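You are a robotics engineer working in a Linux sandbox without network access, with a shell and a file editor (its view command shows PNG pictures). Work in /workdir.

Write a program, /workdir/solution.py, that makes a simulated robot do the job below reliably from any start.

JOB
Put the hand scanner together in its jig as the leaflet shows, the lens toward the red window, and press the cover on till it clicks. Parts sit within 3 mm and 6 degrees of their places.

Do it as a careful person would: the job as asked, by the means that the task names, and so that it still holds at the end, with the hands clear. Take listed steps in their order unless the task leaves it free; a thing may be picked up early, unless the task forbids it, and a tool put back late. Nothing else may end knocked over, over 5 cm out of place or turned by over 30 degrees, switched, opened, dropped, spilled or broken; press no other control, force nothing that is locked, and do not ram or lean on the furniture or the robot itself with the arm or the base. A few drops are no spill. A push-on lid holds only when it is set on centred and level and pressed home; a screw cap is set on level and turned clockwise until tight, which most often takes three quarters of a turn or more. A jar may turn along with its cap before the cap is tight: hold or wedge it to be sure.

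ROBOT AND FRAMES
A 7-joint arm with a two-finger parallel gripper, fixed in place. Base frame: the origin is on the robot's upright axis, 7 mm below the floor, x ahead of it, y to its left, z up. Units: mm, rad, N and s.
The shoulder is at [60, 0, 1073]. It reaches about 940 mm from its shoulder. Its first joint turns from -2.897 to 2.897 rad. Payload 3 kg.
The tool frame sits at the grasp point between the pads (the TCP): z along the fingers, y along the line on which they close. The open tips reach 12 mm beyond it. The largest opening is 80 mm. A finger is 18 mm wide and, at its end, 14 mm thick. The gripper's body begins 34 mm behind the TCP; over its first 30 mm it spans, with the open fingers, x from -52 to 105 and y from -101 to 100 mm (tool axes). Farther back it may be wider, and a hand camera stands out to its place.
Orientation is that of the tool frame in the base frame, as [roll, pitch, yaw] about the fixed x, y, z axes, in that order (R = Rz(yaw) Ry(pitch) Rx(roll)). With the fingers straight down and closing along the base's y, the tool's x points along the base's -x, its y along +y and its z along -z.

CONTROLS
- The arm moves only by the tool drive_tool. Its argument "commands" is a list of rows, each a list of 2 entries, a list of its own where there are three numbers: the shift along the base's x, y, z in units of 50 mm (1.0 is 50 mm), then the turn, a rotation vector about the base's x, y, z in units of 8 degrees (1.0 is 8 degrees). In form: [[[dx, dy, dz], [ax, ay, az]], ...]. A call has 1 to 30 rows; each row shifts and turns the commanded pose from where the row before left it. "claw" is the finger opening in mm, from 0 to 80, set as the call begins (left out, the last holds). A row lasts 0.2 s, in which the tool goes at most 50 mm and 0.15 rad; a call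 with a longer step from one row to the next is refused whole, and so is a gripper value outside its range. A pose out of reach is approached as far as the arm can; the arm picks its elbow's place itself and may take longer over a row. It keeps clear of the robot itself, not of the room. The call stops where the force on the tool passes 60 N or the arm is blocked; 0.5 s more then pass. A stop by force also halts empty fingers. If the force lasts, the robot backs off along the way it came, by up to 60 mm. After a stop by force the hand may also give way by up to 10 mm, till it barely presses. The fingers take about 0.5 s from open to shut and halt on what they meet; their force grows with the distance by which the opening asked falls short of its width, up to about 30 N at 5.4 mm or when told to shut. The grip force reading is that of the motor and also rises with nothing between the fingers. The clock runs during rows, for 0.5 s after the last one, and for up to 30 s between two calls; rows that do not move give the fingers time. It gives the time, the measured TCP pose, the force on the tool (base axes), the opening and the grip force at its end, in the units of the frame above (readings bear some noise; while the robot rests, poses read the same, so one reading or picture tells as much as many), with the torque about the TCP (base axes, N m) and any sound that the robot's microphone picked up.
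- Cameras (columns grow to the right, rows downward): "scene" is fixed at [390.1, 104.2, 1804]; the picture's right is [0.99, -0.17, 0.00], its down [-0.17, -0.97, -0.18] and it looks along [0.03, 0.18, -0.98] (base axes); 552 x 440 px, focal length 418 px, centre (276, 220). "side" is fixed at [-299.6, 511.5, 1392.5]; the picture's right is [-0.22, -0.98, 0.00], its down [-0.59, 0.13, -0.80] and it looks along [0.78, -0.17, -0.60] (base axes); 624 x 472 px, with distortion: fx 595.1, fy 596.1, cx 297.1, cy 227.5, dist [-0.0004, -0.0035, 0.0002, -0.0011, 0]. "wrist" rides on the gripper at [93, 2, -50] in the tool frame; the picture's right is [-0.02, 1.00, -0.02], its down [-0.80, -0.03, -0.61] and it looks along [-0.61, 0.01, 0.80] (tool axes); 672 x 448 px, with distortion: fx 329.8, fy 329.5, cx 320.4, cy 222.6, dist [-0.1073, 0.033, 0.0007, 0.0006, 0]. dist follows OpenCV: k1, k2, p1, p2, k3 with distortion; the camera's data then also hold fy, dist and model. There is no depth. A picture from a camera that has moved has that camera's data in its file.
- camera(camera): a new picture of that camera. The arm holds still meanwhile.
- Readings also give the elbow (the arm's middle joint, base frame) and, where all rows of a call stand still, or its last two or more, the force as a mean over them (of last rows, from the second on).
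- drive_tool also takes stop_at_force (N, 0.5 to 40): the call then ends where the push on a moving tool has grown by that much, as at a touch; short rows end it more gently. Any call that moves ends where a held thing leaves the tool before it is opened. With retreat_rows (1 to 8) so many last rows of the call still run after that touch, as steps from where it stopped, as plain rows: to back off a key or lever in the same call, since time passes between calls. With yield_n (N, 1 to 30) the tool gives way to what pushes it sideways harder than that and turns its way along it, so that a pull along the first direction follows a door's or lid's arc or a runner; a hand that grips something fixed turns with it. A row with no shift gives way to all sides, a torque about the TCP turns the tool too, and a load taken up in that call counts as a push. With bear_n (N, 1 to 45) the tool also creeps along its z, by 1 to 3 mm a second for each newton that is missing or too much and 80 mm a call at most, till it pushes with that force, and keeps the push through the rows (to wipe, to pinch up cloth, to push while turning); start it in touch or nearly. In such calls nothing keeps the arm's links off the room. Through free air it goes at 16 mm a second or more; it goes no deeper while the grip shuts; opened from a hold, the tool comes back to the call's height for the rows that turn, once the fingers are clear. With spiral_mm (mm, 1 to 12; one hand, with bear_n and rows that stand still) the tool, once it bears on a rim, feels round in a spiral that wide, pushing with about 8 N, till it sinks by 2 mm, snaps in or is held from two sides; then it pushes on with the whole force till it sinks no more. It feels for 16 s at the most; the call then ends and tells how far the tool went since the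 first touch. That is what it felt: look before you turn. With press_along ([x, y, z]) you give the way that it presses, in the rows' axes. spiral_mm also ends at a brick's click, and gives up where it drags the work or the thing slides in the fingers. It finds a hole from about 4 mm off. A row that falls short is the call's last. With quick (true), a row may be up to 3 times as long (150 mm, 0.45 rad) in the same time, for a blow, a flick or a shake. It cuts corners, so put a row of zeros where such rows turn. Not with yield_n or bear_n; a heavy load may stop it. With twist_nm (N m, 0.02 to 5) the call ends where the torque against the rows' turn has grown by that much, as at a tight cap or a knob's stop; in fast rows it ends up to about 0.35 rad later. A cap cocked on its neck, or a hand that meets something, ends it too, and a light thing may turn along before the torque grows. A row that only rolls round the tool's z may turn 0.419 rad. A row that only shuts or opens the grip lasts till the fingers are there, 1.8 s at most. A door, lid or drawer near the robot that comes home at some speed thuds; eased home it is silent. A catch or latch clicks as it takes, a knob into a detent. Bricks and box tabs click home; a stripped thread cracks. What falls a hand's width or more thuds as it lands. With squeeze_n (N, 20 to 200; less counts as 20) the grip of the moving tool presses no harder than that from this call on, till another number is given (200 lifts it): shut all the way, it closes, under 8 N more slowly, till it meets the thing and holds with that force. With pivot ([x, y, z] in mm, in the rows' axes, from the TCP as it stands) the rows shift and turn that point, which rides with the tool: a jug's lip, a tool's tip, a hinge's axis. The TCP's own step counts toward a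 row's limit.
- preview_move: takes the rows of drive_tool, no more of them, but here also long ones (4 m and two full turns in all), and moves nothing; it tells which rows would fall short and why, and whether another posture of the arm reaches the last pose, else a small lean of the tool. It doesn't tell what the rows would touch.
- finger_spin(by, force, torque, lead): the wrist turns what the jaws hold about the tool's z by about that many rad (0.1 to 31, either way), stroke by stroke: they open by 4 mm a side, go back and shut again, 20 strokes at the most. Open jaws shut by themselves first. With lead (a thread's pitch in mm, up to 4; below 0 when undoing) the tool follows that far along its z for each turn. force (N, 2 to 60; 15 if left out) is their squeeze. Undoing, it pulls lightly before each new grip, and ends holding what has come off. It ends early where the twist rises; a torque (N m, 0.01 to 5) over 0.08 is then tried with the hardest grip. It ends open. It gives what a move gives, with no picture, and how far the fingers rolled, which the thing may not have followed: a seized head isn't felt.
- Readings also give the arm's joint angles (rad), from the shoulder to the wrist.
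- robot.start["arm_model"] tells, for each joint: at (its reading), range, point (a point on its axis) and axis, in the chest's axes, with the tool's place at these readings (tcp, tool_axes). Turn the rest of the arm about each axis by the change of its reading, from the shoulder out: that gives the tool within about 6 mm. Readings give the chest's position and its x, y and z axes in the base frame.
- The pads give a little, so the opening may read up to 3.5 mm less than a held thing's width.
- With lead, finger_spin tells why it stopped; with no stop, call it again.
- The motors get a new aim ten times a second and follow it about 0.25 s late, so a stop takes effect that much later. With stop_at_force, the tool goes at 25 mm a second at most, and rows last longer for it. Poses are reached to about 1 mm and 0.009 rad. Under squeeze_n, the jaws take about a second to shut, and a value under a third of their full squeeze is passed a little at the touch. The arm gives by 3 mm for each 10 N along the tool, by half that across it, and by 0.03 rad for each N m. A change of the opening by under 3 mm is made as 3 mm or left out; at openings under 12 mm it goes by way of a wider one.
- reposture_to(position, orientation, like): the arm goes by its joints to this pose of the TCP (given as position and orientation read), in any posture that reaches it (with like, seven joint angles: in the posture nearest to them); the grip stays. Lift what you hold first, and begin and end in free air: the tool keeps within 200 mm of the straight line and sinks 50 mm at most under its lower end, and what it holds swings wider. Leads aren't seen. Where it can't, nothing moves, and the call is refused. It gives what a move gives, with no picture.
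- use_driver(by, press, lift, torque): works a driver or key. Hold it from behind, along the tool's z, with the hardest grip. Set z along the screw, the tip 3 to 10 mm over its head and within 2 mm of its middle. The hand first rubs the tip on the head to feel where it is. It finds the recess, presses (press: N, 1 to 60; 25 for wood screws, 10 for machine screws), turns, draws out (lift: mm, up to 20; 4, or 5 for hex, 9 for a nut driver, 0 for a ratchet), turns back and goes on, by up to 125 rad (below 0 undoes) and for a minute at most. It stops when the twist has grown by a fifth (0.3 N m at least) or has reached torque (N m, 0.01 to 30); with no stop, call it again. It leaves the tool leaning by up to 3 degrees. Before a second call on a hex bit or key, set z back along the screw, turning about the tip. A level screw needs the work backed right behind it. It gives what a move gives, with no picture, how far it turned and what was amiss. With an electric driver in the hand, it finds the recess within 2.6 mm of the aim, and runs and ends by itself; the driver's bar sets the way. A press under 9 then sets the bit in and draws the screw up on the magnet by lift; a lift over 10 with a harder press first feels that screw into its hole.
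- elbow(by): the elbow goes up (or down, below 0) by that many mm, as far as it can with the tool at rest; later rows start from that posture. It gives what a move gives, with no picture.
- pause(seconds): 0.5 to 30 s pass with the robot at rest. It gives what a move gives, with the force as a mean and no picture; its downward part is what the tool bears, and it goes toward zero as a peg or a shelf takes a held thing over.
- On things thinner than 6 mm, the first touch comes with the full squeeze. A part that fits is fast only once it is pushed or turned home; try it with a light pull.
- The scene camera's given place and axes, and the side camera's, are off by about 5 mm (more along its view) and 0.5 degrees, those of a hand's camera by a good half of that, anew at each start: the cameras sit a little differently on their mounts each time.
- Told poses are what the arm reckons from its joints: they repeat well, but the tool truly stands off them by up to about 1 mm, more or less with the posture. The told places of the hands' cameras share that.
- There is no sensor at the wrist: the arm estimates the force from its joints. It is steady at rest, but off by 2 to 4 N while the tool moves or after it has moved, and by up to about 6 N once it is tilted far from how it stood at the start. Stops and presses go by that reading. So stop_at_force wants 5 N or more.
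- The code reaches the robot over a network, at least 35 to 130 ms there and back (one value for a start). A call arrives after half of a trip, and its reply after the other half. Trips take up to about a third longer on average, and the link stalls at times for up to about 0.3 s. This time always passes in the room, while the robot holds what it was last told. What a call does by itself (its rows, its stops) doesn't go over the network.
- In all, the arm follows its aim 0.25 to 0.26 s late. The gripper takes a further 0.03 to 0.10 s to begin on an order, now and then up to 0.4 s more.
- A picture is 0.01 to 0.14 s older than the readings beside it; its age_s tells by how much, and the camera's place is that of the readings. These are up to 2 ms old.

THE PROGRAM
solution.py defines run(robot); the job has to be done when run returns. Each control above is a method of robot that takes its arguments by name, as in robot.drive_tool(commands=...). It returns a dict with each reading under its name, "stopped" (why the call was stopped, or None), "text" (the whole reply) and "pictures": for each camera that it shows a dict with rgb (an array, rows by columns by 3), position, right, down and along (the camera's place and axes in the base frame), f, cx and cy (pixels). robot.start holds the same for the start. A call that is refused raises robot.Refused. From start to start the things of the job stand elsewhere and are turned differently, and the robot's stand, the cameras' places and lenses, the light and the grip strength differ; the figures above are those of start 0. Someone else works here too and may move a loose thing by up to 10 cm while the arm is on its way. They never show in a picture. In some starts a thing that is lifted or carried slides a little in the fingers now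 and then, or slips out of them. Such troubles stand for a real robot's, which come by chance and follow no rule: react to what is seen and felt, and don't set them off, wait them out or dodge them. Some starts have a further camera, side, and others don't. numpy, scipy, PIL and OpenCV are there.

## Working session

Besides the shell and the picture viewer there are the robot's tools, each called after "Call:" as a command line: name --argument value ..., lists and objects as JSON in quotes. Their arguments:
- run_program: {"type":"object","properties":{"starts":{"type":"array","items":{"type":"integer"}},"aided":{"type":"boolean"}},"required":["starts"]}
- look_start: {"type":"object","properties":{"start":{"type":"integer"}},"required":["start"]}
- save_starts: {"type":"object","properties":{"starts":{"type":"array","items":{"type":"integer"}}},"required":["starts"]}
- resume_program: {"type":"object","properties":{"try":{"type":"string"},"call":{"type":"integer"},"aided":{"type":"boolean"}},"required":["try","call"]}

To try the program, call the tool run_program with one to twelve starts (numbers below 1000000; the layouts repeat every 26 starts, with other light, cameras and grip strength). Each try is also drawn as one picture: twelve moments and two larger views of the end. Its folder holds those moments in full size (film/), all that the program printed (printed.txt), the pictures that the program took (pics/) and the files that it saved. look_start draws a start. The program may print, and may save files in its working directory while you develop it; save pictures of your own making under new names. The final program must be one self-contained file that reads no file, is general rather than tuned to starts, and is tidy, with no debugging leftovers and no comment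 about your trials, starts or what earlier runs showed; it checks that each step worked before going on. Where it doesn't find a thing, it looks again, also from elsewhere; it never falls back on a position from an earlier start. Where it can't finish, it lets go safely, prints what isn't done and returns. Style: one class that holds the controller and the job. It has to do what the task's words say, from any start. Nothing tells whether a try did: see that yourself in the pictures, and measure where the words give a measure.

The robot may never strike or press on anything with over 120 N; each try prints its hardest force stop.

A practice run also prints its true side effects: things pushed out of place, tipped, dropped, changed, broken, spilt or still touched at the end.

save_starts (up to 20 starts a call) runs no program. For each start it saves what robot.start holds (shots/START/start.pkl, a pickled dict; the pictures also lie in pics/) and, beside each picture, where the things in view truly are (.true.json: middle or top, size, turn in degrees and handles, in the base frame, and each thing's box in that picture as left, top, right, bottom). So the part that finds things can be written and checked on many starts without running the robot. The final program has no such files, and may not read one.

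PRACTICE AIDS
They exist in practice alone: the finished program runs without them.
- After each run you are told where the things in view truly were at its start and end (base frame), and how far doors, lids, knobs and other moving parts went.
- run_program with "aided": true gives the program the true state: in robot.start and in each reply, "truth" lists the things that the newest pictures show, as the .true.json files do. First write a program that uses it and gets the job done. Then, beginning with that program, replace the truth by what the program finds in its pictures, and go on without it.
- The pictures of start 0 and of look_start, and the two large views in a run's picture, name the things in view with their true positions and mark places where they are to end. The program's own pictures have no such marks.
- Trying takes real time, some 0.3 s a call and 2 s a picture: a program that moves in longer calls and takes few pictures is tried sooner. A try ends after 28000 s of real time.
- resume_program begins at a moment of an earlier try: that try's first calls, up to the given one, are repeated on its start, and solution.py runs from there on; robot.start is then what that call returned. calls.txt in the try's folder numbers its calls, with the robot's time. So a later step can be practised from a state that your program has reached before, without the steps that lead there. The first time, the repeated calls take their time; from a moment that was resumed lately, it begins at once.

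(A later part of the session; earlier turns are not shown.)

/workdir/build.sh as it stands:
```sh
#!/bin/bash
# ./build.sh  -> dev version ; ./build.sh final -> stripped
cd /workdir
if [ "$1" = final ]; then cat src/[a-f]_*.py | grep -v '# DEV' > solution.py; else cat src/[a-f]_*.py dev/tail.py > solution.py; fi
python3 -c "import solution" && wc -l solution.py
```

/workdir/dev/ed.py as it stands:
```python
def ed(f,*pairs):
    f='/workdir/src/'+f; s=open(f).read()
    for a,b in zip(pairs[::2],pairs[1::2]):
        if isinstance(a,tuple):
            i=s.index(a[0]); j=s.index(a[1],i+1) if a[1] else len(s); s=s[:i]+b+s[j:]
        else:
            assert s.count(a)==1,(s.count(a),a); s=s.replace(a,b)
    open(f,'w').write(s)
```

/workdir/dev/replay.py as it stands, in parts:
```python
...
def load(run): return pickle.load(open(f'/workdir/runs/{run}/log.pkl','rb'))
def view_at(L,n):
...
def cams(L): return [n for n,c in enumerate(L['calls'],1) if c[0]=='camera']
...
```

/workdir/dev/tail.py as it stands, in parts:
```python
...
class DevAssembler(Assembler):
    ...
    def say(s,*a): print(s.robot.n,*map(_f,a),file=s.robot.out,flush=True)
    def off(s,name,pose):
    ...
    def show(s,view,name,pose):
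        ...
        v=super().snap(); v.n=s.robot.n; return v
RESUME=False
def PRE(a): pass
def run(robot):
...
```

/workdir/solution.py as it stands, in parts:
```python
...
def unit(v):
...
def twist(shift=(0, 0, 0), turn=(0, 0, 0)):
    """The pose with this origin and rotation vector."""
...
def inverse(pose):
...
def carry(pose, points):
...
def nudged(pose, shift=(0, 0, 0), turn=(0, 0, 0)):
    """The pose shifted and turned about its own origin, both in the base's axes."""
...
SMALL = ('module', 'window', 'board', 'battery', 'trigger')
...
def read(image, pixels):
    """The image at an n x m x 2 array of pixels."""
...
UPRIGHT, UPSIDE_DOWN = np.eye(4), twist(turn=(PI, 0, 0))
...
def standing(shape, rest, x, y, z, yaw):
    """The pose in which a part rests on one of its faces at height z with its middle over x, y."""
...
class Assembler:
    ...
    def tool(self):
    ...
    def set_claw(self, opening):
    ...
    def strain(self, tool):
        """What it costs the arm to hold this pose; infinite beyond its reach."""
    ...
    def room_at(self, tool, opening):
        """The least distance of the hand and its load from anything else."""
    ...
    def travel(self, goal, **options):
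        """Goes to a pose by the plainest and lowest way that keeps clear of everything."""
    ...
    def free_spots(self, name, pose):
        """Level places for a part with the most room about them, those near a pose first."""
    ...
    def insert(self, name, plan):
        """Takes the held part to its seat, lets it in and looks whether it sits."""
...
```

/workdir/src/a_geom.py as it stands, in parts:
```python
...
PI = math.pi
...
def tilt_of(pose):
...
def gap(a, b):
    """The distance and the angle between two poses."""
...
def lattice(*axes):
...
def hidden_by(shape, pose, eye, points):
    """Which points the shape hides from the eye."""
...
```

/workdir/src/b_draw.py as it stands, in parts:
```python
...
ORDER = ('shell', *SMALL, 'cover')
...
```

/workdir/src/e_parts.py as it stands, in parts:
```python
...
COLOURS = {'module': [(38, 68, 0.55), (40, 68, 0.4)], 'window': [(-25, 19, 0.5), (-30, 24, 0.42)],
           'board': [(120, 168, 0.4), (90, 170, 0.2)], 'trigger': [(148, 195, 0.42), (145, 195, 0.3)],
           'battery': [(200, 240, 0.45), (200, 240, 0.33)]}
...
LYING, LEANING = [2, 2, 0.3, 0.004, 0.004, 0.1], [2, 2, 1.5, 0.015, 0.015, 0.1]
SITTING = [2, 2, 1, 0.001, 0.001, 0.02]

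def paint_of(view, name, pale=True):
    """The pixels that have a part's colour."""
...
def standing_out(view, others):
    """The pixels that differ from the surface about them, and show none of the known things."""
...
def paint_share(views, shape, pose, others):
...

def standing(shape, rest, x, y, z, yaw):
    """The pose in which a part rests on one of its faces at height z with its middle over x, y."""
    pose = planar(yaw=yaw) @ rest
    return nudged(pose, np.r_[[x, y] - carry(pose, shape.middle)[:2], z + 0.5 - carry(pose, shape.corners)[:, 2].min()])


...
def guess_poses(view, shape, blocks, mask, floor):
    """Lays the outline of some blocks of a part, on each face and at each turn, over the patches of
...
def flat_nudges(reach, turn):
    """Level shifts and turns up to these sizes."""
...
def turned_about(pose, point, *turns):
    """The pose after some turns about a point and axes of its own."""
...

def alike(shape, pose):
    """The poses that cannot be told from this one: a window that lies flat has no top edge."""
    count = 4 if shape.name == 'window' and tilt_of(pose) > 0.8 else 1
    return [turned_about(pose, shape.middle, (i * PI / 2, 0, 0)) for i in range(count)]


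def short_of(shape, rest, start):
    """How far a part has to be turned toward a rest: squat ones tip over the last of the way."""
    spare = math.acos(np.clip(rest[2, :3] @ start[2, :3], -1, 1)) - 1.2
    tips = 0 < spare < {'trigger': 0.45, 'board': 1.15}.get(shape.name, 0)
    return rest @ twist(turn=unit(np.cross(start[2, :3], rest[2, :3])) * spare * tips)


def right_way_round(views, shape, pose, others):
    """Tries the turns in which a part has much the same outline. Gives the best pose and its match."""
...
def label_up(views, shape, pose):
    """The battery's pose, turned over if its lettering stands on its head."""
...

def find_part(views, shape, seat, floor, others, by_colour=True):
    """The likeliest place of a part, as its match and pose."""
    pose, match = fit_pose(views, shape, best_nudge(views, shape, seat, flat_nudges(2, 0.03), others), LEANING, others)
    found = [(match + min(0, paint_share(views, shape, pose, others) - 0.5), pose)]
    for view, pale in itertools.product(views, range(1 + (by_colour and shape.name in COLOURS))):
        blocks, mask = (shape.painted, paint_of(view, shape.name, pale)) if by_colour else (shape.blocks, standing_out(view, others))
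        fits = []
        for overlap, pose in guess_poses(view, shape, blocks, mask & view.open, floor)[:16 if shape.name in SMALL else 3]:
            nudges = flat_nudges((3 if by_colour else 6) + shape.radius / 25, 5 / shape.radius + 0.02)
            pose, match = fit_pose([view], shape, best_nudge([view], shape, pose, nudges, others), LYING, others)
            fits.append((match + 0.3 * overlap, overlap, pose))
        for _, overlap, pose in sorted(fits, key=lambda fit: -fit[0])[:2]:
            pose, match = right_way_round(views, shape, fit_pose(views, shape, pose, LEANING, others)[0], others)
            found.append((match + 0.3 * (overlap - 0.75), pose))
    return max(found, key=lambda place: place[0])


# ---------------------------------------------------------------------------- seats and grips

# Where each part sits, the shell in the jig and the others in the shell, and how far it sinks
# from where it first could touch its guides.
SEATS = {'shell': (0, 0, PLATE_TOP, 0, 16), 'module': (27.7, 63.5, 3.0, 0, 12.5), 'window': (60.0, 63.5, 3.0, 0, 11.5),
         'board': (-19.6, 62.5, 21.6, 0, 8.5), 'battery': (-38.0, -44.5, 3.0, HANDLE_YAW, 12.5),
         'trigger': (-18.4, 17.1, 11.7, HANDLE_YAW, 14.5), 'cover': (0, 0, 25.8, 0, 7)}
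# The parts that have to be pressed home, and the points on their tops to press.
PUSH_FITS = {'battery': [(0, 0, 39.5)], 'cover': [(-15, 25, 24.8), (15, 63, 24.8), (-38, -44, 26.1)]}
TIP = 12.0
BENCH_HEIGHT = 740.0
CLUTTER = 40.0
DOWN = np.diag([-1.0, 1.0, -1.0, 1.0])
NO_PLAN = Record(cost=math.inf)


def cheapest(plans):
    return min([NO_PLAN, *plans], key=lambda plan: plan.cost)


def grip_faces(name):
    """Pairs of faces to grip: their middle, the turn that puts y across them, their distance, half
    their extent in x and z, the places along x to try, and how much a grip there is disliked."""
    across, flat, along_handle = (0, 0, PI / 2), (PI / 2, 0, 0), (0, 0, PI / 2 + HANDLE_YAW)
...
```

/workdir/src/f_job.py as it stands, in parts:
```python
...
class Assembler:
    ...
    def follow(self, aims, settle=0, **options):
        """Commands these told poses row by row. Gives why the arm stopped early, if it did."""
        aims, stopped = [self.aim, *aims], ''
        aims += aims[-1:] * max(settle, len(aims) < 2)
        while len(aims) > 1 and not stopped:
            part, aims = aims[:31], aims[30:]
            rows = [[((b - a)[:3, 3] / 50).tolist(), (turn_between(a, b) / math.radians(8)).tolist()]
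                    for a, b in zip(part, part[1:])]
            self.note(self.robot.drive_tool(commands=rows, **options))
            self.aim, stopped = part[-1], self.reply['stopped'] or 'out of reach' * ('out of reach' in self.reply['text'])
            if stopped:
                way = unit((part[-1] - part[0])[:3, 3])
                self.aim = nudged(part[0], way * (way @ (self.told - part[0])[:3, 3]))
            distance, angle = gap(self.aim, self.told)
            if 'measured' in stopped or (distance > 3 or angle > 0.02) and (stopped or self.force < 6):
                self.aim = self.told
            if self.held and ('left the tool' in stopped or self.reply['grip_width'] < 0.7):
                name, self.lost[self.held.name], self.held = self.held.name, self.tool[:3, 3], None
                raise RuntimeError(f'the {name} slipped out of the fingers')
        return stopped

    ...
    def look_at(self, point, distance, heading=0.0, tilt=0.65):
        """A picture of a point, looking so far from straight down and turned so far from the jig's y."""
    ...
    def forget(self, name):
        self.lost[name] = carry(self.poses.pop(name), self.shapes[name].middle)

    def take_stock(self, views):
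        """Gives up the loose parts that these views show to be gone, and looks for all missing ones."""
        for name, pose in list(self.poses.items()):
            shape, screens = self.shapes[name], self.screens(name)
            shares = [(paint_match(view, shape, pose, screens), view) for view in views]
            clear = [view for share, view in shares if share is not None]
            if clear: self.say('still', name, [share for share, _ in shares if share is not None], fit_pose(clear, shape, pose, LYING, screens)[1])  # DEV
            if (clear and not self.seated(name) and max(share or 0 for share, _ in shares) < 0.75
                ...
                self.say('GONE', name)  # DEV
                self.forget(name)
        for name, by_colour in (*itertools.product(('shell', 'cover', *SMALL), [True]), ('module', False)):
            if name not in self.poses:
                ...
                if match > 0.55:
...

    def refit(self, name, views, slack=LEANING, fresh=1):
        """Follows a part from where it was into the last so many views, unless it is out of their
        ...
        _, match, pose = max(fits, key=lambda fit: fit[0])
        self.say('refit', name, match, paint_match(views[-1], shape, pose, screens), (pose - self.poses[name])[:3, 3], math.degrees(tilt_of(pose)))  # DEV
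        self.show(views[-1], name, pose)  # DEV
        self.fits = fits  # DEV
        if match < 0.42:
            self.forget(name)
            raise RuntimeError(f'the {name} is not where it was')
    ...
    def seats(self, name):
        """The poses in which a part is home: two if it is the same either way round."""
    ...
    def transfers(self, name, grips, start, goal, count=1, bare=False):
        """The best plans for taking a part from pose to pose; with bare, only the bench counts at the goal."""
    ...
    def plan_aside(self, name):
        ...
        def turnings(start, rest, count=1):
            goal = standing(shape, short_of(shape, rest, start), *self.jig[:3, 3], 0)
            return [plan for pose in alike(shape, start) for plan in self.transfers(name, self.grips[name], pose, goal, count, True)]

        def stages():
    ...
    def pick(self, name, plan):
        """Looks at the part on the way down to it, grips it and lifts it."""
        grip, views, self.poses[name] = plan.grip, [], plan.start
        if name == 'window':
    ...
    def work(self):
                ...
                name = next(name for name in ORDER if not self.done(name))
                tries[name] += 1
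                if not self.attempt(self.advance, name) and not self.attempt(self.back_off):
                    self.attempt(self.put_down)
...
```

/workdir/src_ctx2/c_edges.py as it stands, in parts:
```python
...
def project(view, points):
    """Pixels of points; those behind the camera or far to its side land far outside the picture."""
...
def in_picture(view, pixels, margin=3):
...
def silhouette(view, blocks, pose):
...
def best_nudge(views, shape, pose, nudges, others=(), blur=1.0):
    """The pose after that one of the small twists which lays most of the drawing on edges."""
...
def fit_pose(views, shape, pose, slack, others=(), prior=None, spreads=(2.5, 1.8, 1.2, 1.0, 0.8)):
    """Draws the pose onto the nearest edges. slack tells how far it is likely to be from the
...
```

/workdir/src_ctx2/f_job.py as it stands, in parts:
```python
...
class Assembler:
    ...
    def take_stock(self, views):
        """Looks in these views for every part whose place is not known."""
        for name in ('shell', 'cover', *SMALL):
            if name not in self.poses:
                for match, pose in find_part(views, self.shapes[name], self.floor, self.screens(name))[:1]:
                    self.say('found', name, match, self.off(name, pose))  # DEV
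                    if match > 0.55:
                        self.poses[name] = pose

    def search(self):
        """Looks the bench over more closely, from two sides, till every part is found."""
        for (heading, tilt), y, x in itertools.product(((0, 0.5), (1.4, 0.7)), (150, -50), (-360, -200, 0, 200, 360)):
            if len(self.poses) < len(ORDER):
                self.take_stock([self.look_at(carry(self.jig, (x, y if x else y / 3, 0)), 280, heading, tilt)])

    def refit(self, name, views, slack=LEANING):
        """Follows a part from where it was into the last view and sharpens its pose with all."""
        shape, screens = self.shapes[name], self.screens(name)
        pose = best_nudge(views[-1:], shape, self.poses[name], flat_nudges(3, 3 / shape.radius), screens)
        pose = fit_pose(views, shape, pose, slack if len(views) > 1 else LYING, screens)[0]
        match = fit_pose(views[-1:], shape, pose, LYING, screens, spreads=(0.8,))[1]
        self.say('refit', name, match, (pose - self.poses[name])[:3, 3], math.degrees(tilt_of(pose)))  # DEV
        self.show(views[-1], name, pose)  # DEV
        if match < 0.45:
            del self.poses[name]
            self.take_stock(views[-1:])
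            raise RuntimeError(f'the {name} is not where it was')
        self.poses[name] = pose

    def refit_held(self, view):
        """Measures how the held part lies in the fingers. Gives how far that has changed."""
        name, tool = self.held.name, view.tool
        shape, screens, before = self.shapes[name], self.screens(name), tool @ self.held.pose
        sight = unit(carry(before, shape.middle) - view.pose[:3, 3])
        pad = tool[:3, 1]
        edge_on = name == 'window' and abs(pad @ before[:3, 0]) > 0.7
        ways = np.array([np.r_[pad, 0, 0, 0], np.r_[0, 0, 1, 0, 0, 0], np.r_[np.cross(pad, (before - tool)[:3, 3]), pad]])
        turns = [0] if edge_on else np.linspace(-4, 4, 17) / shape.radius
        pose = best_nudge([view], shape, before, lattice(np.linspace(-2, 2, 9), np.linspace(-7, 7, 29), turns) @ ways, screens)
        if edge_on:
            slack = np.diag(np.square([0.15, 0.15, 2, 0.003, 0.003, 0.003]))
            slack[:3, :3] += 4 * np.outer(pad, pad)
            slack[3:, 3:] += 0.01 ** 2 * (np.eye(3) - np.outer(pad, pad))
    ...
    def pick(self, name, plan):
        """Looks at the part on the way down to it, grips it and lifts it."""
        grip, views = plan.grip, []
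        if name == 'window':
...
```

```bash
cd /workdir; python3 - <<'E'
s=open('dev/tail.py').read()
s=s.replace("RESUME=False\n","""    def insert(s,name,plan):
        if name in SAB:
            where=SAB.pop(name); rng=np.random.default_rng(int(s.size*1e5)+len(SAB)); P=s.tool@s.held.pose; S=s.shapes[name]
            for _ in range(300):
                if where=='bench':
                    spot=s.free_spots(name,P)[rng.integers(8)]; turn=np.r_[unit(rng.normal(size=2))*rng.uniform(.3,.9)*(name in SMALL and name!='window'),0]
                    G=standing(S,nudged(P,turn=turn),*spot[:2],spot[2]+(14 if name=='window' else 40),0)@(twist(turn=(0,.15,0)) if name=='window' else UPRIGHT)
                else:
                    spot=carry(plan.goal,S.middle)+np.r_[unit((P-plan.goal)[:2,3])*rng.uniform(8,70)+rng.normal(size=2)*8,0]
                    G=standing(S,plan.goal,*spot[:2],s.jig[2,3]+40*s.size+8,rng.normal()*.25)
                T=G@inverse(s.held.pose)
                if s.strain(T)<3 and s.room_at(T,s.held.width+14)>6: break
            s.travel(T); w=s.held.width; s.held=None; s.set_claw(w+14); s.lost[name]=s.tool[:3,3]
            raise RuntimeError(f'TEST drop of the {name} over the {where}')
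        super().insert(name,plan)
SAB={}
RESUME=False
""")
open('dev/tail.py','w').write(s)
E
./build.sh; cd dev; export OMP_NUM_THREADS=1 OPENBLAS_NUM_THREADS=1; timeout 560 python3 dry.py 5 7 8 11 17 22 23 13; cd ..; echo "SAB.update(dict.fromkeys(SMALL,'bench'))" >> solution.py
```

```text
1777 solution.py
5 Done: the scanner is 9s | 
7 Done: the scanner is 10s | aside board 24.22
8 Done: the scanner is 14s | aside module 11.20 rough
11 Done: the scanner is 24s | aside board 6.89; aside battery 10.40 rough
17 Done: the scanner is 18s | aside trigger 8.36; aside module 5.74; aside board 9.31
22 Done: the scanner is 10s | aside board 23.73
23 Done: the scanner is 20s | aside board 15.48 rough
13 Done: the scanner is 12s | PLAN board 20.54; aside trigger 10.12
```

Call:
run_program --starts '[1,2]' --aided true

```text
start 1: the program ran to its end; ended at 1134 s after 579 calls; force stops 0; side effects: none; picture: runs/020_start1/film.png
truly, at the start (base frame, mm): lower scanner shell middle [501.0, 381.0, 750.0], turned -47.0 degrees; silver scan module middle [49.0, 628.0, 753.0], turned 83.0 degrees; blue battery pack middle [261.0, 788.0, 753.0], turned -75.0 degrees; red scanner window middle [543.0, 252.0, 758.0], turned 64.0 degrees; green circuit board middle [660.0, 462.0, 742.0], turned -97.0 degrees; teal scanner trigger middle [704.0, 271.0, 747.0], turned 54.0 degrees; scanner cover middle [185.0, 618.0, 746.0], turned -136.0 degrees; shoelace pack middle [650.0, 136.0, 743.0], turned 24.0 degrees; button tin middle [553.0, -64.0, 743.0], turned -89.0 degrees; brown order box inner wall middle [711.0, -28.0, 735.0], turned to -0.0 degrees (shut 90.0, open 0.0)
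truly, at the end (base frame, mm): lower scanner shell middle [361.0, 499.0, 758.0], turned -41.0 degrees; silver scan module middle [426.0, 527.0, 764.0], turned -41.0 degrees; blue battery pack middle [303.0, 490.0, 765.0], turned -55.0 degrees; red scanner window middle [448.0, 507.0, 766.0], turned 139.0 degrees; green circuit board middle [388.0, 559.0, 772.0], turned -40.0 degrees; teal scanner trigger middle [361.0, 510.0, 766.0], turned -55.0 degrees; scanner cover middle [361.0, 499.0, 781.0], turned -41.0 degrees; scanner leaflet middle [475.0, 650.0, 872.0], turned -41.0 degrees; light switch rocker middle [709.0, 517.0, 1186.0], turned to 7.0 degrees (shut -7.0, open 7.0)
truly, parts that move: brown order box inner wall turns from 90 (shut) to 0 (open) degrees: -0 at the start, -0 to -0 on the way, -0 at the end; brown order box wall top turns from 90 (shut) to 0 (open) degrees: -0 at the start, -0 to -0 on the way, -0 at the end; brown order box front wall turns from 90 (shut) to 0 (open) degrees: -0 at the start, -0 to -0 on the way, -0 at the end; brown order box left front ear turns from 90 (shut) to 0 (open) degrees: -0 at the start, -0 to -0 on the way, -0 at the end; light switch rocker turns from -7 (shut) to 7 (open) degrees: 7 at the start, 7 to 7 on the way, 7 at the end; brown order box left side turns from 90 (shut) to 0 (open) degrees: 0 at the start, 0 to 0 on the way, 0 at the end; brown order box right front ear turns from 90 (shut) to 0 (open) degrees: -0 at the start, -0 to -0 on the way, -0 at the end; brown order box left back ear turns from 90 (shut) to 0 (open) degrees: 0 at the start, 0 to 0 on the way, 0 at the end
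Trouble: the shell slipped out of the fingers.
Trouble: the shell slipped out of the fingers.
Trouble: TEST drop of the module over the bench.
Trouble: TEST drop of the window over the bench.
Trouble: the board slipped out of the fingers.
Trouble: TEST drop of the board over the bench.
Trouble: TEST drop of the battery over the bench.
Trouble: the hand met something on its way to the battery.
Trouble: the hand met something on its way to the battery.
Trouble: the hand met something on its way to the battery.
Trouble: the hand met something on its way to the battery.
Trouble: the hand met something on its way to the battery.
Trouble: the hand met something on its way to the battery.
Trouble: the hand met something on its way to the battery.
Trouble: the hand met something on its way to the battery.
Trouble: the hand met something on its way to the battery.
Trouble: the hand met something on its way to the battery.
Trouble: the battery is not where it was.
Trouble: TEST drop of the trigger over the bench.
Done: the scanner is together.

start 2: the program ran to its end; ended at 849 s after 435 calls; force stops 0; side effects: none; picture: runs/020_start2/film.png
truly, at the start (base frame, mm): lower scanner shell middle [406.0, 509.0, 752.0], turned 35.0 degrees; silver scan module middle [297.0, 622.0, 755.0], turned -92.0 degrees; blue battery pack middle [375.0, 725.0, 755.0], turned 33.0 degrees; red scanner window middle [589.0, 65.0, 760.0], turned 24.0 degrees; green circuit board middle [670.0, 68.0, 745.0], turned 70.0 degrees; teal scanner trigger middle [761.0, 93.0, 749.0], turned 174.0 degrees; scanner cover middle [582.0, 191.0, 749.0], turned 97.0 degrees; scanner leaflet middle [644.0, 455.0, 887.0], turned -58.0 degrees
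truly, at the end (base frame, mm): lower scanner shell middle [489.0, 358.0, 760.0], turned -58.0 degrees; silver scan module middle [554.0, 365.0, 766.0], turned -58.0 degrees; blue battery pack middle [436.0, 365.0, 766.0], turned 108.0 degrees; red scanner window middle [568.0, 341.0, 767.0], turned 122.0 degrees; green circuit board middle [529.0, 404.0, 773.0], turned -58.0 degrees; teal scanner trigger middle [492.0, 367.0, 768.0], turned -72.0 degrees; scanner cover middle [489.0, 358.0, 781.0], turned -58.0 degrees; scanner leaflet middle [644.0, 455.0, 887.0], turned -58.0 degrees; light switch rocker middle [827.0, 275.0, 1190.0], turned to 7.0 degrees (shut -7.0, open 7.0)
truly, parts that move: brown order box inner wall turns from 90 (shut) to 0 (open) degrees: -0 at the start, -0 to -0 on the way, -0 at the end; brown order box wall top turns from 90 (shut) to 0 (open) degrees: -0 at the start, -0 to -0 on the way, -0 at the end; brown order box front wall turns from 90 (shut) to 0 (open) degrees: -0 at the start, -0 to -0 on the way, -0 at the end; brown order box left front ear turns from 90 (shut) to 0 (open) degrees: -0 at the start, -0 to -0 on the way, -0 at the end; light switch rocker turns from -7 (shut) to 7 (open) degrees: 7 at the start, 7 to 7 on the way, 7 at the end; brown order box left side turns from 90 (shut) to 0 (open) degrees: 0 at the start, 0 to 0 on the way, 0 at the end
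Trouble: the module is not where it was.
Trouble: TEST drop of the module over the bench.
Trouble: TEST drop of the window over the bench.
Trouble: TEST drop of the board over the bench.
Trouble: TEST drop of the battery over the bench.
Trouble: TEST drop of the trigger over the bench.
Done: the scanner is together.
```

```bash
cd /workdir; for s in 1 2; do grep "found\|aside\|TEST\|PLAN\|tight\|cpu" runs/020_start$s/say.txt | tail -n +9 | cut -c1-110; done
```

```text
43 found shell 0.71 True [true [-0.1 0.7 -0.5] 0.4 0]
43 PLAN shell 0.45 46.08 64.08 0 [-25.4 6.2 17.3] 0.00 76.20
61 found shell 0.46 True [true [-2.2 0.8 -5.0] -1.4 4]
68 found shell 0.57 True [true [0.1 -0.5 -3.0] 0.7 4]
68 PLAN shell 0.71 46.08 64.08 0 [-25.4 6.2 21.3] 0.00 76.20
93 PLAN module 1.09 41.67 59.67 0 [2.8 -3.0 34.5] 0.00 90.00
105 TROUBLE TEST drop of the module over the bench
113 found module 0.77 True [true [-0.1 0.7 -0.8] -0.4 0]
113 PLAN module 1.77 41.67 59.67 0 [2.8 -4.3 34.5] 10.00 -90.00
138 PLAN window 5.32 3.01 21.01 10.02 [0.0 0.0 44.8] 0.00 90.07
152 TROUBLE TEST drop of the window over the bench
160 found window 0.85 True [true [0.2 0.7 -1.3] 0.3 90]
160 aside window 24.39 [270.0 49.0 0.3] 40.57 30.37
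189 found window 0.84 True [true [-0.1 0.4 -1.0] -180.0 90]
189 PLAN window 5.32 3.01 21.01 10.02 [0.0 0.0 44.8] 0.00 90.07
215 aside board 6.67 [255.0 49.0 -0.0] 14.62 20.18
233 found board 0.85 True [true [0.2 0.2 -1.1] -0.4 0]
233 PLAN board 2.07 14.62 32.62 0 [0.0 -2.2 17.1] 0.00 90.08
245 TROUBLE TEST drop of the board over the bench
252 found board 0.83 True [true [0.3 0.5 -1.0] -0.4 0]
252 PLAN board 2.07 14.62 32.62 0 [0.0 -2.2 17.1] 0.00 90.08
276 PLAN battery 4.22 20.33 38.33 0 [-0.0 -7.8 41.4] 20.00 -103.75
289 TROUBLE TEST drop of the battery over the bench
296 found battery 0.82 True [true [251.7 -214.5 0.7] -173.3 90]
296 aside battery 16.87 [240.0 49.0 -0.0] 70.52 30.29
303 aside battery 20.50 [240.0 49.0 -0.0] 70.52 30.80
310 aside battery 23.47 [240.0 49.0 -0.0] 70.52 30.79
317 aside battery 26.47 [240.0 49.0 -0.0] 70.52 30.95
324 aside battery 29.52 [240.0 49.0 -0.0] 70.52 30.80
331 aside battery 32.45 [240.0 49.0 -0.0] 70.52 30.67
338 aside battery 35.56 [240.0 49.0 -0.0] 70.52 30.86
345 aside battery 38.45 [240.0 49.0 -0.0] 70.52 30.85
352 aside battery 41.50 [240.0 49.0 -0.0] 70.52 30.79
359 aside battery 44.47 [240.0 49.0 -0.0] 70.52 30.73
366 aside battery 20.02 [234.4 68.2 35.8] 39.07 29.55
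380 found battery 0.86 True [true [-2.4 2.8 -1.0] -179.8 90]
380 aside battery 15.81 [165.0 -56.0 -0.0] 70.52 49.68
404 found battery 0.92 True [true [-0.3 1.0 -0.0] 0.5 0]
404 PLAN battery 1.58 20.33 38.33 0 [0.0 5.0 39.6] 0.00 -103.73
449 PLAN trigger 3.95 22.64 40.64 0 [17.0 -6.8 28.8] 0.00 -13.83
461 TROUBLE TEST drop of the trigger over the bench
468 found trigger 0.82 True [true [0.0 0.2 -1.4] 4.3 90]
468 aside trigger 25.13 [332.8 65.1 29.2] 26.24 15.77
491 found trigger 0.79 True [true [0.0 0.8 -0.3] 83.7 90]
491 aside trigger 16.60 [315.2 57.9 10.8] 25.24 21.50
514 found trigger 0.88 True [true [-0.4 0.5 -0.7] 1.0 0]
514 PLAN trigger 2.23 22.64 40.64 0 [17.0 -6.8 28.8] 0.00 166.17
542 PLAN cover 1.81 46.08 64.08 0 [-25.4 6.2 27.3] 0.00 -103.78
579 cpu 220.12
50 PLAN module 1.80 38.52 56.52 0 [2.6 -2.8 33.6] 0.00 89.99
61 found module 0.77 True [true [-0.6 0.4 0.1] -0.1 0]
61 PLAN module 1.80 38.52 56.52 0 [2.6 -2.8 33.6] 0.00 89.99
73 TROUBLE TEST drop of the module over the bench
80 found module 0.73 True [true [-1.0 -0.5 -0.0] -0.4 0]
80 PLAN module 2.99 38.52 56.52 0 [2.6 -1.3 33.6] 10.00 89.99
106 PLAN window 5.60 2.78 20.78 9.15 [0.0 0.0 41.7] 0.00 89.84
120 TROUBLE TEST drop of the window over the bench
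128 found window 0.83 True [true [-0.1 -0.1 0.8] -173.6 90]
128 aside window 22.13 [-165.0 -71.0 0.3] 37.50 50.23
155 found window 0.84 True [true [-0.7 -0.2 -0.3] -179.9 90]
155 PLAN window 5.60 2.78 20.78 9.15 [0.0 0.0 41.7] 0.00 89.84
182 PLAN board 5.10 13.52 24.52 0 [0.0 -0.5 17.8] 10.00 90.09
194 TROUBLE TEST drop of the board over the bench
202 found board 0.88 True [true [-0.5 0.5 -0.1] 0.1 0]
202 PLAN board 3.86 13.52 31.52 0 [0.0 -0.5 17.8] 10.00 90.09
228 PLAN battery 2.20 18.80 36.80 0 [0.0 1.1 38.5] 10.00 76.39
240 TROUBLE TEST drop of the battery over the bench
248 found battery 0.97 True [true [-0.6 0.1 1.0] 90.1 90]
248 aside battery 18.22 [-330.0 -11.0 0.0] 65.19 29.79
273 found battery 0.96 True [true [-0.5 -0.5 0.7] -0.0 0]
273 PLAN battery 1.56 18.80 36.80 0 [-0.0 -4.6 36.6] 0.00 -103.63
319 PLAN trigger 3.34 20.93 38.93 0 [18.5 -6.3 28.8] 0.00 166.31
332 TROUBLE TEST drop of the trigger over the bench
339 found trigger 0.91 True [true [-0.7 -0.1 1.3] 0.3 90]
339 aside trigger 9.87 [-164.5 -27.7 5.9] 33.34 29.87
366 found trigger 0.88 True [true [-0.3 0.6 0.7] 0.2 0]
366 PLAN trigger 3.34 20.93 38.93 0 [18.5 -6.3 28.8] 0.00 166.31
394 PLAN cover 2.12 42.60 60.60 0 [-28.6 -14.9 19.4] 0.00 76.22
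435 cpu 131.49
```

```bash
cd /workdir; python3 dev/see.py 020_start2 128 150 window; grep -n "^1[2-5][0-9] " runs/020_start2/say.txt | grep -v still | cut -c1-150
```

```text
85:120 TROUBLE TEST drop of the window over the bench
89:128 found window 0.83 True [true [-0.1 -0.1 0.8] -173.6 90]
90:128 aside window 22.13 [-165.0 -71.0 0.3] 37.50 50.23
91:130 refit window 0.79 0.96 [-0.2 -0.1 -0.0] 90.17
92:132 refit window 0.89 0.99 [0.0 0.3 -0.1] 90.02
93:134 refit window 0.92 0.98 [-0.2 0.1 -0.0] 89.73
97:138 refit window 0.92 0.99 [0.0 0.1 -0.3] 89.44
98:139 grip 36.60 37.50 25.20 [1.8 3.4 0.3]
99:141 held window 0.91 1 [-0.2 0.2 -0.0] [-0.0 -1.3 -0.3]
100:144 held window 0.87 1 [0.1 -0.1 -0.0] [0.5 0.5 0.3]
101:145 aimed [0.2 -0.1 2.7] [-0.1 0.3 -0.3]
102:146 lowered [0.2 -0.1 0.1] True [2.5 1.3 4.3]
107:155 found window 0.84 True [true [-0.7 -0.2 -0.3] -179.9 90]
108:155 PLAN window 5.60 2.78 20.78 9.15 [0.0 0.0 41.7] 0.00 89.84
109:157 refit window 0.92 0.95 [0.3 0.6 -0.0] 0.65
110:159 refit window 0.82 0.71 [-0.5 -0.6 0.5] 0.40
```

View /workdir/v/a.png

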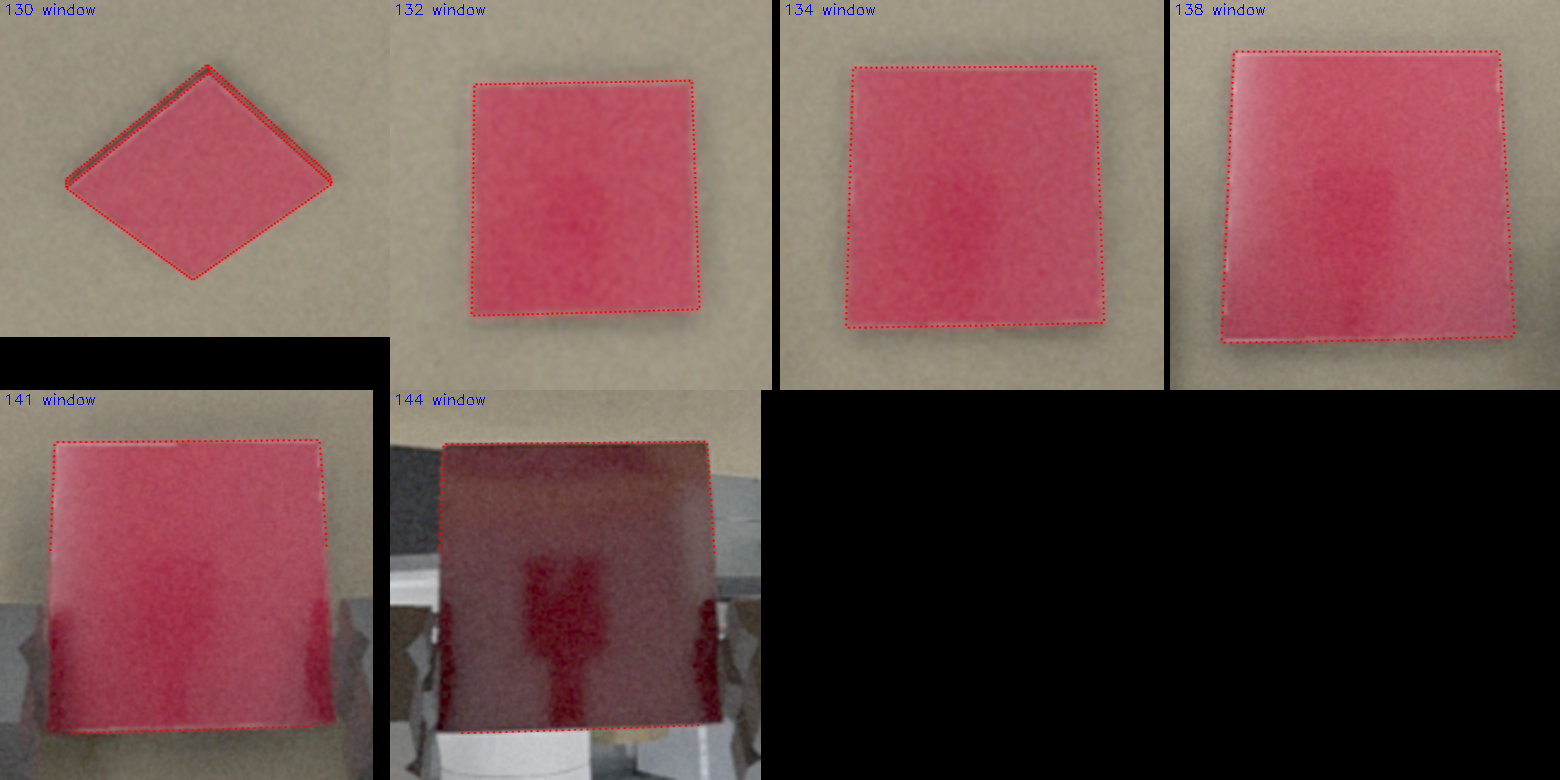

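```bash
cd /workdir; grep  "^\(29[0-9]\|30[0-9]\|3[6-9][0-9]\) " runs/020_start1/say.txt | grep -v still | cut -c1-150; cd dev; cat > t20.py <<'E'
from replay import *
L=load('020_start1'); J=inverse(L['jig'])
for n in cams(L):
    if 288<n<310 or 365<n<385:
        t=view_at(L,n).truth.get('battery'); print(n,t and (carry(J,t['centre']),t['yaw'],t['tilt'],t['foot_top_z']),[carry(J@x[2],(0,0,20)) for x in L['shown'] if x[0]==n])
for n in (302,309): o=L['calls'][n-1][2]; print(o['stopped'],carry(J,o['position']),o['contact_force'],o['moment'])
E
python3 t20.py; python3 see.py 020_start1 290 300 full
```

```text
296 found battery 0.82 True [true [251.7 -214.5 0.7] -173.3 90]
296 aside battery 16.87 [240.0 49.0 -0.0] 70.52 30.29
298 refit battery 0.65 0.68 [2.3 -0.4 0.3] 90.38
300 refit battery 0.78 0.88 [0.3 -0.3 -0.5] 90.80
302 TROUBLE the hand met something on its way to the battery
303 aside battery 20.50 [240.0 49.0 -0.0] 70.52 30.80
305 refit battery 0.58 0.68 [0.1 -0.8 0.5] 90.88
307 refit battery 0.78 0.87 [-0.4 0.8 -0.2] 90.78
309 TROUBLE the hand met something on its way to the battery
361 refit battery 0.62 0.66 [0.2 -0.5 0.4] 90.84
363 refit battery 0.78 0.88 [-0.3 0.5 -0.4] 90.81
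365 TROUBLE the hand met something on its way to the battery
366 aside battery 20.02 [234.4 68.2 35.8] 39.07 29.55
368 refit battery 0.87 0.81 [-1.0 -2.3 0.4] 90.69
370 refit battery 0.51 0.77 [-0.4 -0.2 0.3] 90.63
373 refit battery 0.11 0.72 [-2.8 -1.2 0.1] 90.34
373 TROUBLE the battery is not where it was
380 found battery 0.86 True [true [-2.4 2.8 -1.0] -179.8 90]
380 aside battery 15.81 [165.0 -56.0 -0.0] 70.52 49.68
382 refit battery 0.82 0.88 [1.6 -2.1 0.5] 89.58
384 refit battery 0.89 0.86 [-0.0 0.0 1.2] 89.29
387 refit battery 0.90 0.90 [0.0 -0.0 -0.3] 89.13
388 grip 70.70 70.52 59.60 [-0.9 -1.1 -1.1]
390 held battery 0.89 1 [0.1 2.1 0.2] [0.1 -0.7 -0.0]
393 held battery 0.66 7 [-0.8 -0.4 0.2] [0.7 -1.7 1.1]
394 aimed [-0.3 -0.5 3.1] [0.3 0.0 0.1]
395 lowered [-0.4 -0.1 1.2] True [-0.2 -2.2 0.5]
292 (array([126. , -76.5,  10.1]), -73.0, 90, [733.0, 754.0]) []
294 (array([126. , -76.5,  10.1]), -73.0, 90, [733.0, 754.0]) []
296 (array([126. , -76.5,  10.1]), -73.0, 90, [733.0, 754.0]) []
298 (array([126. , -76.5,  10.1]), -73.0, 90, [733.0, 754.0]) [array([458.7, -71.3,  11.1])]
300 (array([126. , -76.5,  10.1]), -73.0, 90, [733.0, 754.0]) [array([459.2, -71.2,  10.5])]
305 (array([126. , -76.5,  10.1]), -73.0, 90, [733.0, 754.0]) [array([459.8, -71.7,  10.9])]
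307 (array([126. , -76.5,  10.1]), -73.0, 90, [733.0, 754.0]) [array([458.9, -71.3,  10.8])]
368 (array([126. , -76.5,  10.1]), -73.0, 90, [733.0, 754.0]) [array([459. , -72.6,  11.2])]
370 (array([126. , -76.5,  10.1]), -73.0, 90, [733.0, 754.0]) [array([458.8, -73. ,  11.5])]
373 (array([126. , -76.5,  10.1]), -73.0, 90, [733.0, 754.0]) [array([457.5, -75.7,  11.7])]
376 (array([126. , -76.5,  10.1]), -73.0, 90, [733.0, 754.0]) []
378 (array([126. , -76.5,  10.1]), -73.0, 90, [733.0, 754.0]) []
380 (array([126. , -76.5,  10.1]), -73.0, 90, [733.0, 754.0]) []
382 (array([126. , -76.5,  10.1]), -73.0, 90, [733.0, 754.0]) [array([125. , -76.4,   9.6])]
384 (array([126. , -76.5,  10.1]), -73.0, 90, [733.0, 754.0]) [array([124.9, -76.4,  10.9])]
stopped in row 7: the force on the tool changed by as much as was asked; the commanded pose now lies on the row's line, as far along as the tool got [452.6 -70.4  34.3] [-1.0, -3.1, 1.5] [0.32, 0.05, 0.1]
stopped in row 7: the force on the tool changed by as much as was asked; the commanded pose now lies on the row's line, as far along as the tool got [450.7 -69.   34.2] [-0.6, -0.9, 0.5] [-0.07, -0.01, -0.17]
```

View /workdir/v/a.png

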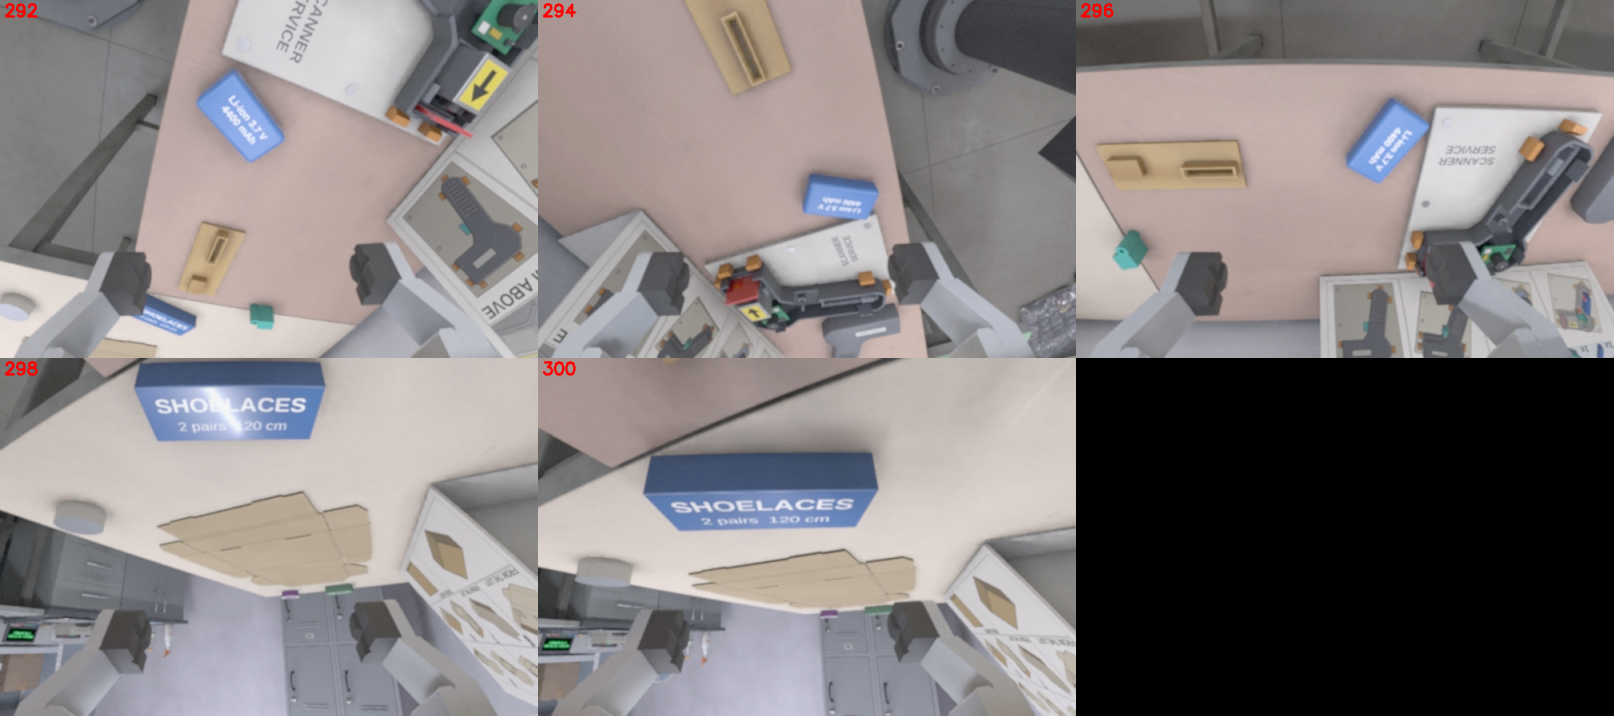

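```bash
cd /workdir; cat > /tmp/e6.py <<'E'
import sys; sys.path.insert(0,'dev')
from ed import ed
ed('e_parts.py',
'''def standing(shape''','''def spill(views, shape, pose):
    """How far a part's colour goes on beyond its outline, as it does on a larger thing."""
    shares = []
    for view in views if shape.name in ('module', 'board', 'battery', 'trigger') else ():
        beyond = ndimage.distance_transform_edt(~silhouette(view, shape.blocks, pose))
        if beyond.min() == 0:
            shares.append(paint_of(view, shape.name, False)[(beyond > 4) & (beyond < 9)].mean())
    return 1.5 * np.mean(shares or [0])


def standing(shape''',
("def alike(","def short_of"),
'''def toppled_from(shape, pose, last):
    """The window's pose, turned in its plane such that its foot is nearest to where it last was."""
    return min((turned_about(pose, shape.middle, (i * PI / 2, 0, 0)) for i in range(4)),
               key=lambda pose: gap(pose, last)[0] - 60 * abs(pose[:3, 1] @ last[:3, 1]))


''',
("def find_part","# ------------"),
'''def find_part(views, shape, seat, floor, others, by_colour=True):
    """The poses in which a part may sit in its seat or lie on the floor, each after its match."""
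    pose, match = fit_pose(views, shape, best_nudge(views, shape, seat, flat_nudges(2, 0.03), others), LEANING, others)
    yield match + min(0, paint_share(views, shape, pose, others) - 0.5), pose
    for view, pale in itertools.product(views, range(1 + (by_colour and shape.name in COLOURS))):
        blocks, mask = (shape.painted, paint_of(view, shape.name, pale)) if by_colour else (shape.blocks, standing_out(view, others))
        fits = []
        for overlap, pose in guess_poses(view, shape, blocks, mask & view.open, floor)[:16 if shape.name in SMALL else 3]:
            nudges = flat_nudges((3 if by_colour else 6) + shape.radius / 25, 5 / shape.radius + 0.02)
            pose, match = fit_pose([view], shape, best_nudge([view], shape, pose, nudges, others), LYING, others)
            fits.append((match + 0.3 * overlap, overlap, pose))
        for _, overlap, pose in sorted(fits, key=lambda fit: -fit[0])[:2]:
            pose, match = right_way_round(views, shape, fit_pose(views, shape, pose, LEANING, others)[0], others)
            yield match + 0.3 * (overlap - 0.75), pose


def paint_votes(views, name, points, others):
    """For each point, how many views show a part's colour there, less twice those that show another."""
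    pixels = [project(view, points) for view in views]
    painted = [ndimage.map_coordinates(paint_of(view, name), spots.T[::-1], order=0) for view, spots in zip(views, pixels)]
    likely = np.flatnonzero(np.any(painted, 0))
    votes = np.where(np.any(painted, 0), 0.0, -2.0 * len(views))
    for (view, spots, paint), some in itertools.product(zip(views, pixels, painted), np.array_split(likely, 40)):
        some = some[in_picture(view, spots[some])]
        for shape, pose in [*view.screens, *others]:
            some = some[~hidden_by(shape, pose, view.pose[:3, 3], points[some])]
        votes[some] += 3 * paint[some] - 2
    return votes


def find_askew(views, shape, last, floor, others):
    """The poses in which a part may lie anyhow near where it last was, each after its match. A swarm of
    poses climbs into the space that shows its colour, and the best ones are drawn onto the edges."""
    def score(places, turns):
        spots = places[:, None] + body @ turns.transpose(0, 2, 1)
        return ndimage.map_coordinates(votes, ((spots - cells[0]) / step).T, order=1, cval=votes.min()).mean(0)

    small, chance = shape.name in SMALL, np.random.default_rng(len(views))
    step, reach, count = (2.5, 110, 900) if small else (5, 160, 300)
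    x, y, _ = carry(last, shape.middle)
    axes = [np.arange(*span, step) for span in ((x - reach, x + reach), (y - reach, y + reach), (floor - step, floor + 95))]
    cells = lattice(*axes)
    votes = ndimage.gaussian_filter(paint_votes(views, shape.name, cells, others).reshape(*map(len, axes)), 0.6)
    body = np.vstack([chance.dirichlet(np.full(len(block), 0.7 / len(block)), 1 + 100 // len(shape.painted)) @ block
                      for block in shape.painted])
    centre, body = body.mean(0), body - body.mean(0)
    odds = np.exp(2 * ndimage.gaussian_filter(votes, 1).ravel())
    places = cells[chance.choice(len(cells), count, p=odds / odds.sum())]
    turns = Rotation.from_rotvec(chance.normal(0, 1.2 if small else (0.1, 0.1, 0.5), (count, 3))).as_matrix() @ last[:3, :3]
    scores = score(places, turns)
    for stride in np.geomspace(3, 0.2, 250) * step:
        trial = (places + chance.normal(0, stride / 2, (count, 3)),
                 Rotation.from_rotvec(chance.normal(0, stride / shape.radius, (count, 3))).as_matrix() @ turns)
        gains = score(*trial) - scores
        places[gains > 0], turns[gains > 0], scores = trial[0][gains > 0], trial[1][gains > 0], scores + np.maximum(gains, 0)
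    tried, scatter = [], chance.normal(0, np.repeat([1, 1.5 / shape.radius], 3), (3000, 6))
    for index in np.argsort(-scores):
        pose = twist(places[index], Rotation.from_matrix(turns[index]).as_rotvec()) @ twist(-centre)
        if len(tried) < 12 and all(np.abs(carry(pose - other, shape.corners)).max() > 3 * step for other in tried):
            tried.append(pose)
            for stride in step * np.array([1, 0.7, 0.4]):
                pose = best_nudge(views, shape, pose, stride * scatter, others, max(1, stride / 2))
            pose, match = right_way_round(views, shape, fit_pose(views, shape, pose, ASKEW, others)[0], others)
            yield match + 0.3 * min(0, paint_share(views, shape, pose, others) - 0.6), pose


''',
'SITTING = [2, 2, 1, 0.001, 0.001, 0.02]','SITTING, ASKEW = [2, 2, 1, 0.001, 0.001, 0.02], [3, 3, 3, 0.1, 0.1, 0.1]')
ed('f_job.py',
'''                name, self.lost[self.held.name], self.held = self.held.name, self.tool[:3, 3], None
''','''                before = part[max(0, np.argmin([gap(aim, self.told)[0] for aim in part]) - 2)]
                name, self.lost[self.held.name], self.held = self.held.name, before @ self.held.pose, None
''',
"self.lost[name] = carry(self.poses.pop(name), self.shapes[name].middle)","self.lost[name] = self.poses.pop(name)",
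("        for name, by_colour in","    def refit(self"),
'''        for name in ('shell', 'cover', *SMALL):
            if name not in self.poses:
                self.find(name, views)

    def find(self, name, views):
        """Takes the likeliest pose that the views give for a part, if it is likely enough. Places off
        the bench or far from where it was lost count for less."""
        def rated(match, pose):
            middle = carry(pose, shape.middle)
            place = carry(inverse(self.jig), middle)[:2]
            astray = math.dist(place, np.clip(place, *self.bench))
            astray += 0 if last is None else max(0, math.dist(middle, carry(last, shape.middle)) - 130)
            return match - min(astray / 250, 0.15) - (match > 0.5 and spill(views, shape, pose)), pose

        shape, screens, last, found = self.shapes[name], self.screens(name), self.lost.get(name), []
        finders = [find_part(views, shape, self.seats(name)[0], self.floor, screens, by_colour)
                   for by_colour in (True, False)[:1 + (name == 'module')]]
        if last is not None and len(views) > 2:
            finders.append(find_askew(views, shape, last, self.jig[2, 3], screens))
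        for finder in finders:
            found += [rated(*place) for place in finder]
            match, pose = max(found, key=lambda place: place[0])
            self.say('found', name, match, finders.index(finder), self.off(name, pose), math.degrees(tilt_of(pose)))  # DEV
            if match > 0.8:
                break
        if match > 0.55:
            if name == 'window' and last is not None:
                pose = toppled_from(shape, pose, last)
            self.poses[name] = label_up(views, shape, pose) if name == 'battery' else pose
            self.show(views[-1], name, pose)  # DEV
            self.lost.pop(name, None)

    def search(self, *wanted):
        """Looks where parts were lost, and all over the bench till the wanted ones are found."""
        def look_round(spot, distance, headings, tilt=0.6):
            return [self.look_at(np.r_[spot[:2], self.jig[2, 3] + 15], distance, heading, tilt) for heading in headings]

        for name, last in list(self.lost.items()):
            views = []
            for how in ((250, (-1.2, 1.2, 0)), (220, (0.6, 2.4, -0.6), 0.3)):
                if name in self.lost:
                    views += look_round(carry(last, self.shapes[name].middle), *how)
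                    self.take_stock(views)
        for x, y in ((0, 0), (-200, -50), (-360, -50), (-330, 150), (200, -50), (360, -50), (330, 150)):
            if not self.poses.keys() >= set(wanted):
                self.take_stock(look_round(carry(self.jig, (x, y, 0)), 280, (-0.7, 0.7)))

''',
"        if match < 0.42:\n","        if match - spill(views, shape, pose) < 0.42:\n",
"math.degrees(tilt_of(pose)))  # DEV\n        self.show(views[-1], name, pose)  # DEV\n        self.fits","math.degrees(tilt_of(pose)), 'spill', spill(views, shape, pose))  # DEV\n        self.show(views[-1], name, pose)  # DEV\n        self.fits",
'''            return [plan for pose in alike(shape, start) for plan in self.transfers(name, self.grips[name], pose, goal, count, True)]
''','''            return self.transfers(name, self.grips[name], start, goal, count, True)
''',
"grip, views, self.poses[name] = plan.grip, [], plan.start","grip, views = plan.grip, []",
'''                tries[name] += 1
''','''                tries[name] += 1 + 4 * (name not in self.poses and name in unseen)
                unseen = set(ORDER) - self.poses.keys()
''')
E
python3 /tmp/e6.py; ./build.sh; grep -n "def work" -A 16 src/f_job.py
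```

```text
1862 solution.py
787:    def work(self):
788-        tries = dict.fromkeys(ORDER, 0)
789-        if any(self.attempt(self.survey) for _ in range(3)):
790-            while not all(map(self.done, ORDER)) and max(tries.values()) < 16:
791-                name = next(name for name in ORDER if not self.done(name))
792-                tries[name] += 1 + 4 * (name not in self.poses and name in unseen)
793-                unseen = set(ORDER) - self.poses.keys()
794-                if not self.attempt(self.advance, name) and not self.attempt(self.back_off):
795-                    self.attempt(self.put_down)
796-        missing = [name for name in ORDER if not self.done(name)]
797-        print(f'Not done: {", ".join(missing)} not in place.' if missing else
798-              'Done: the scanner is together.' if self.clicked else 'Not done: the cover did not click.')
799-
800-
801-def run(robot):
802-    Assembler(robot).work()
```

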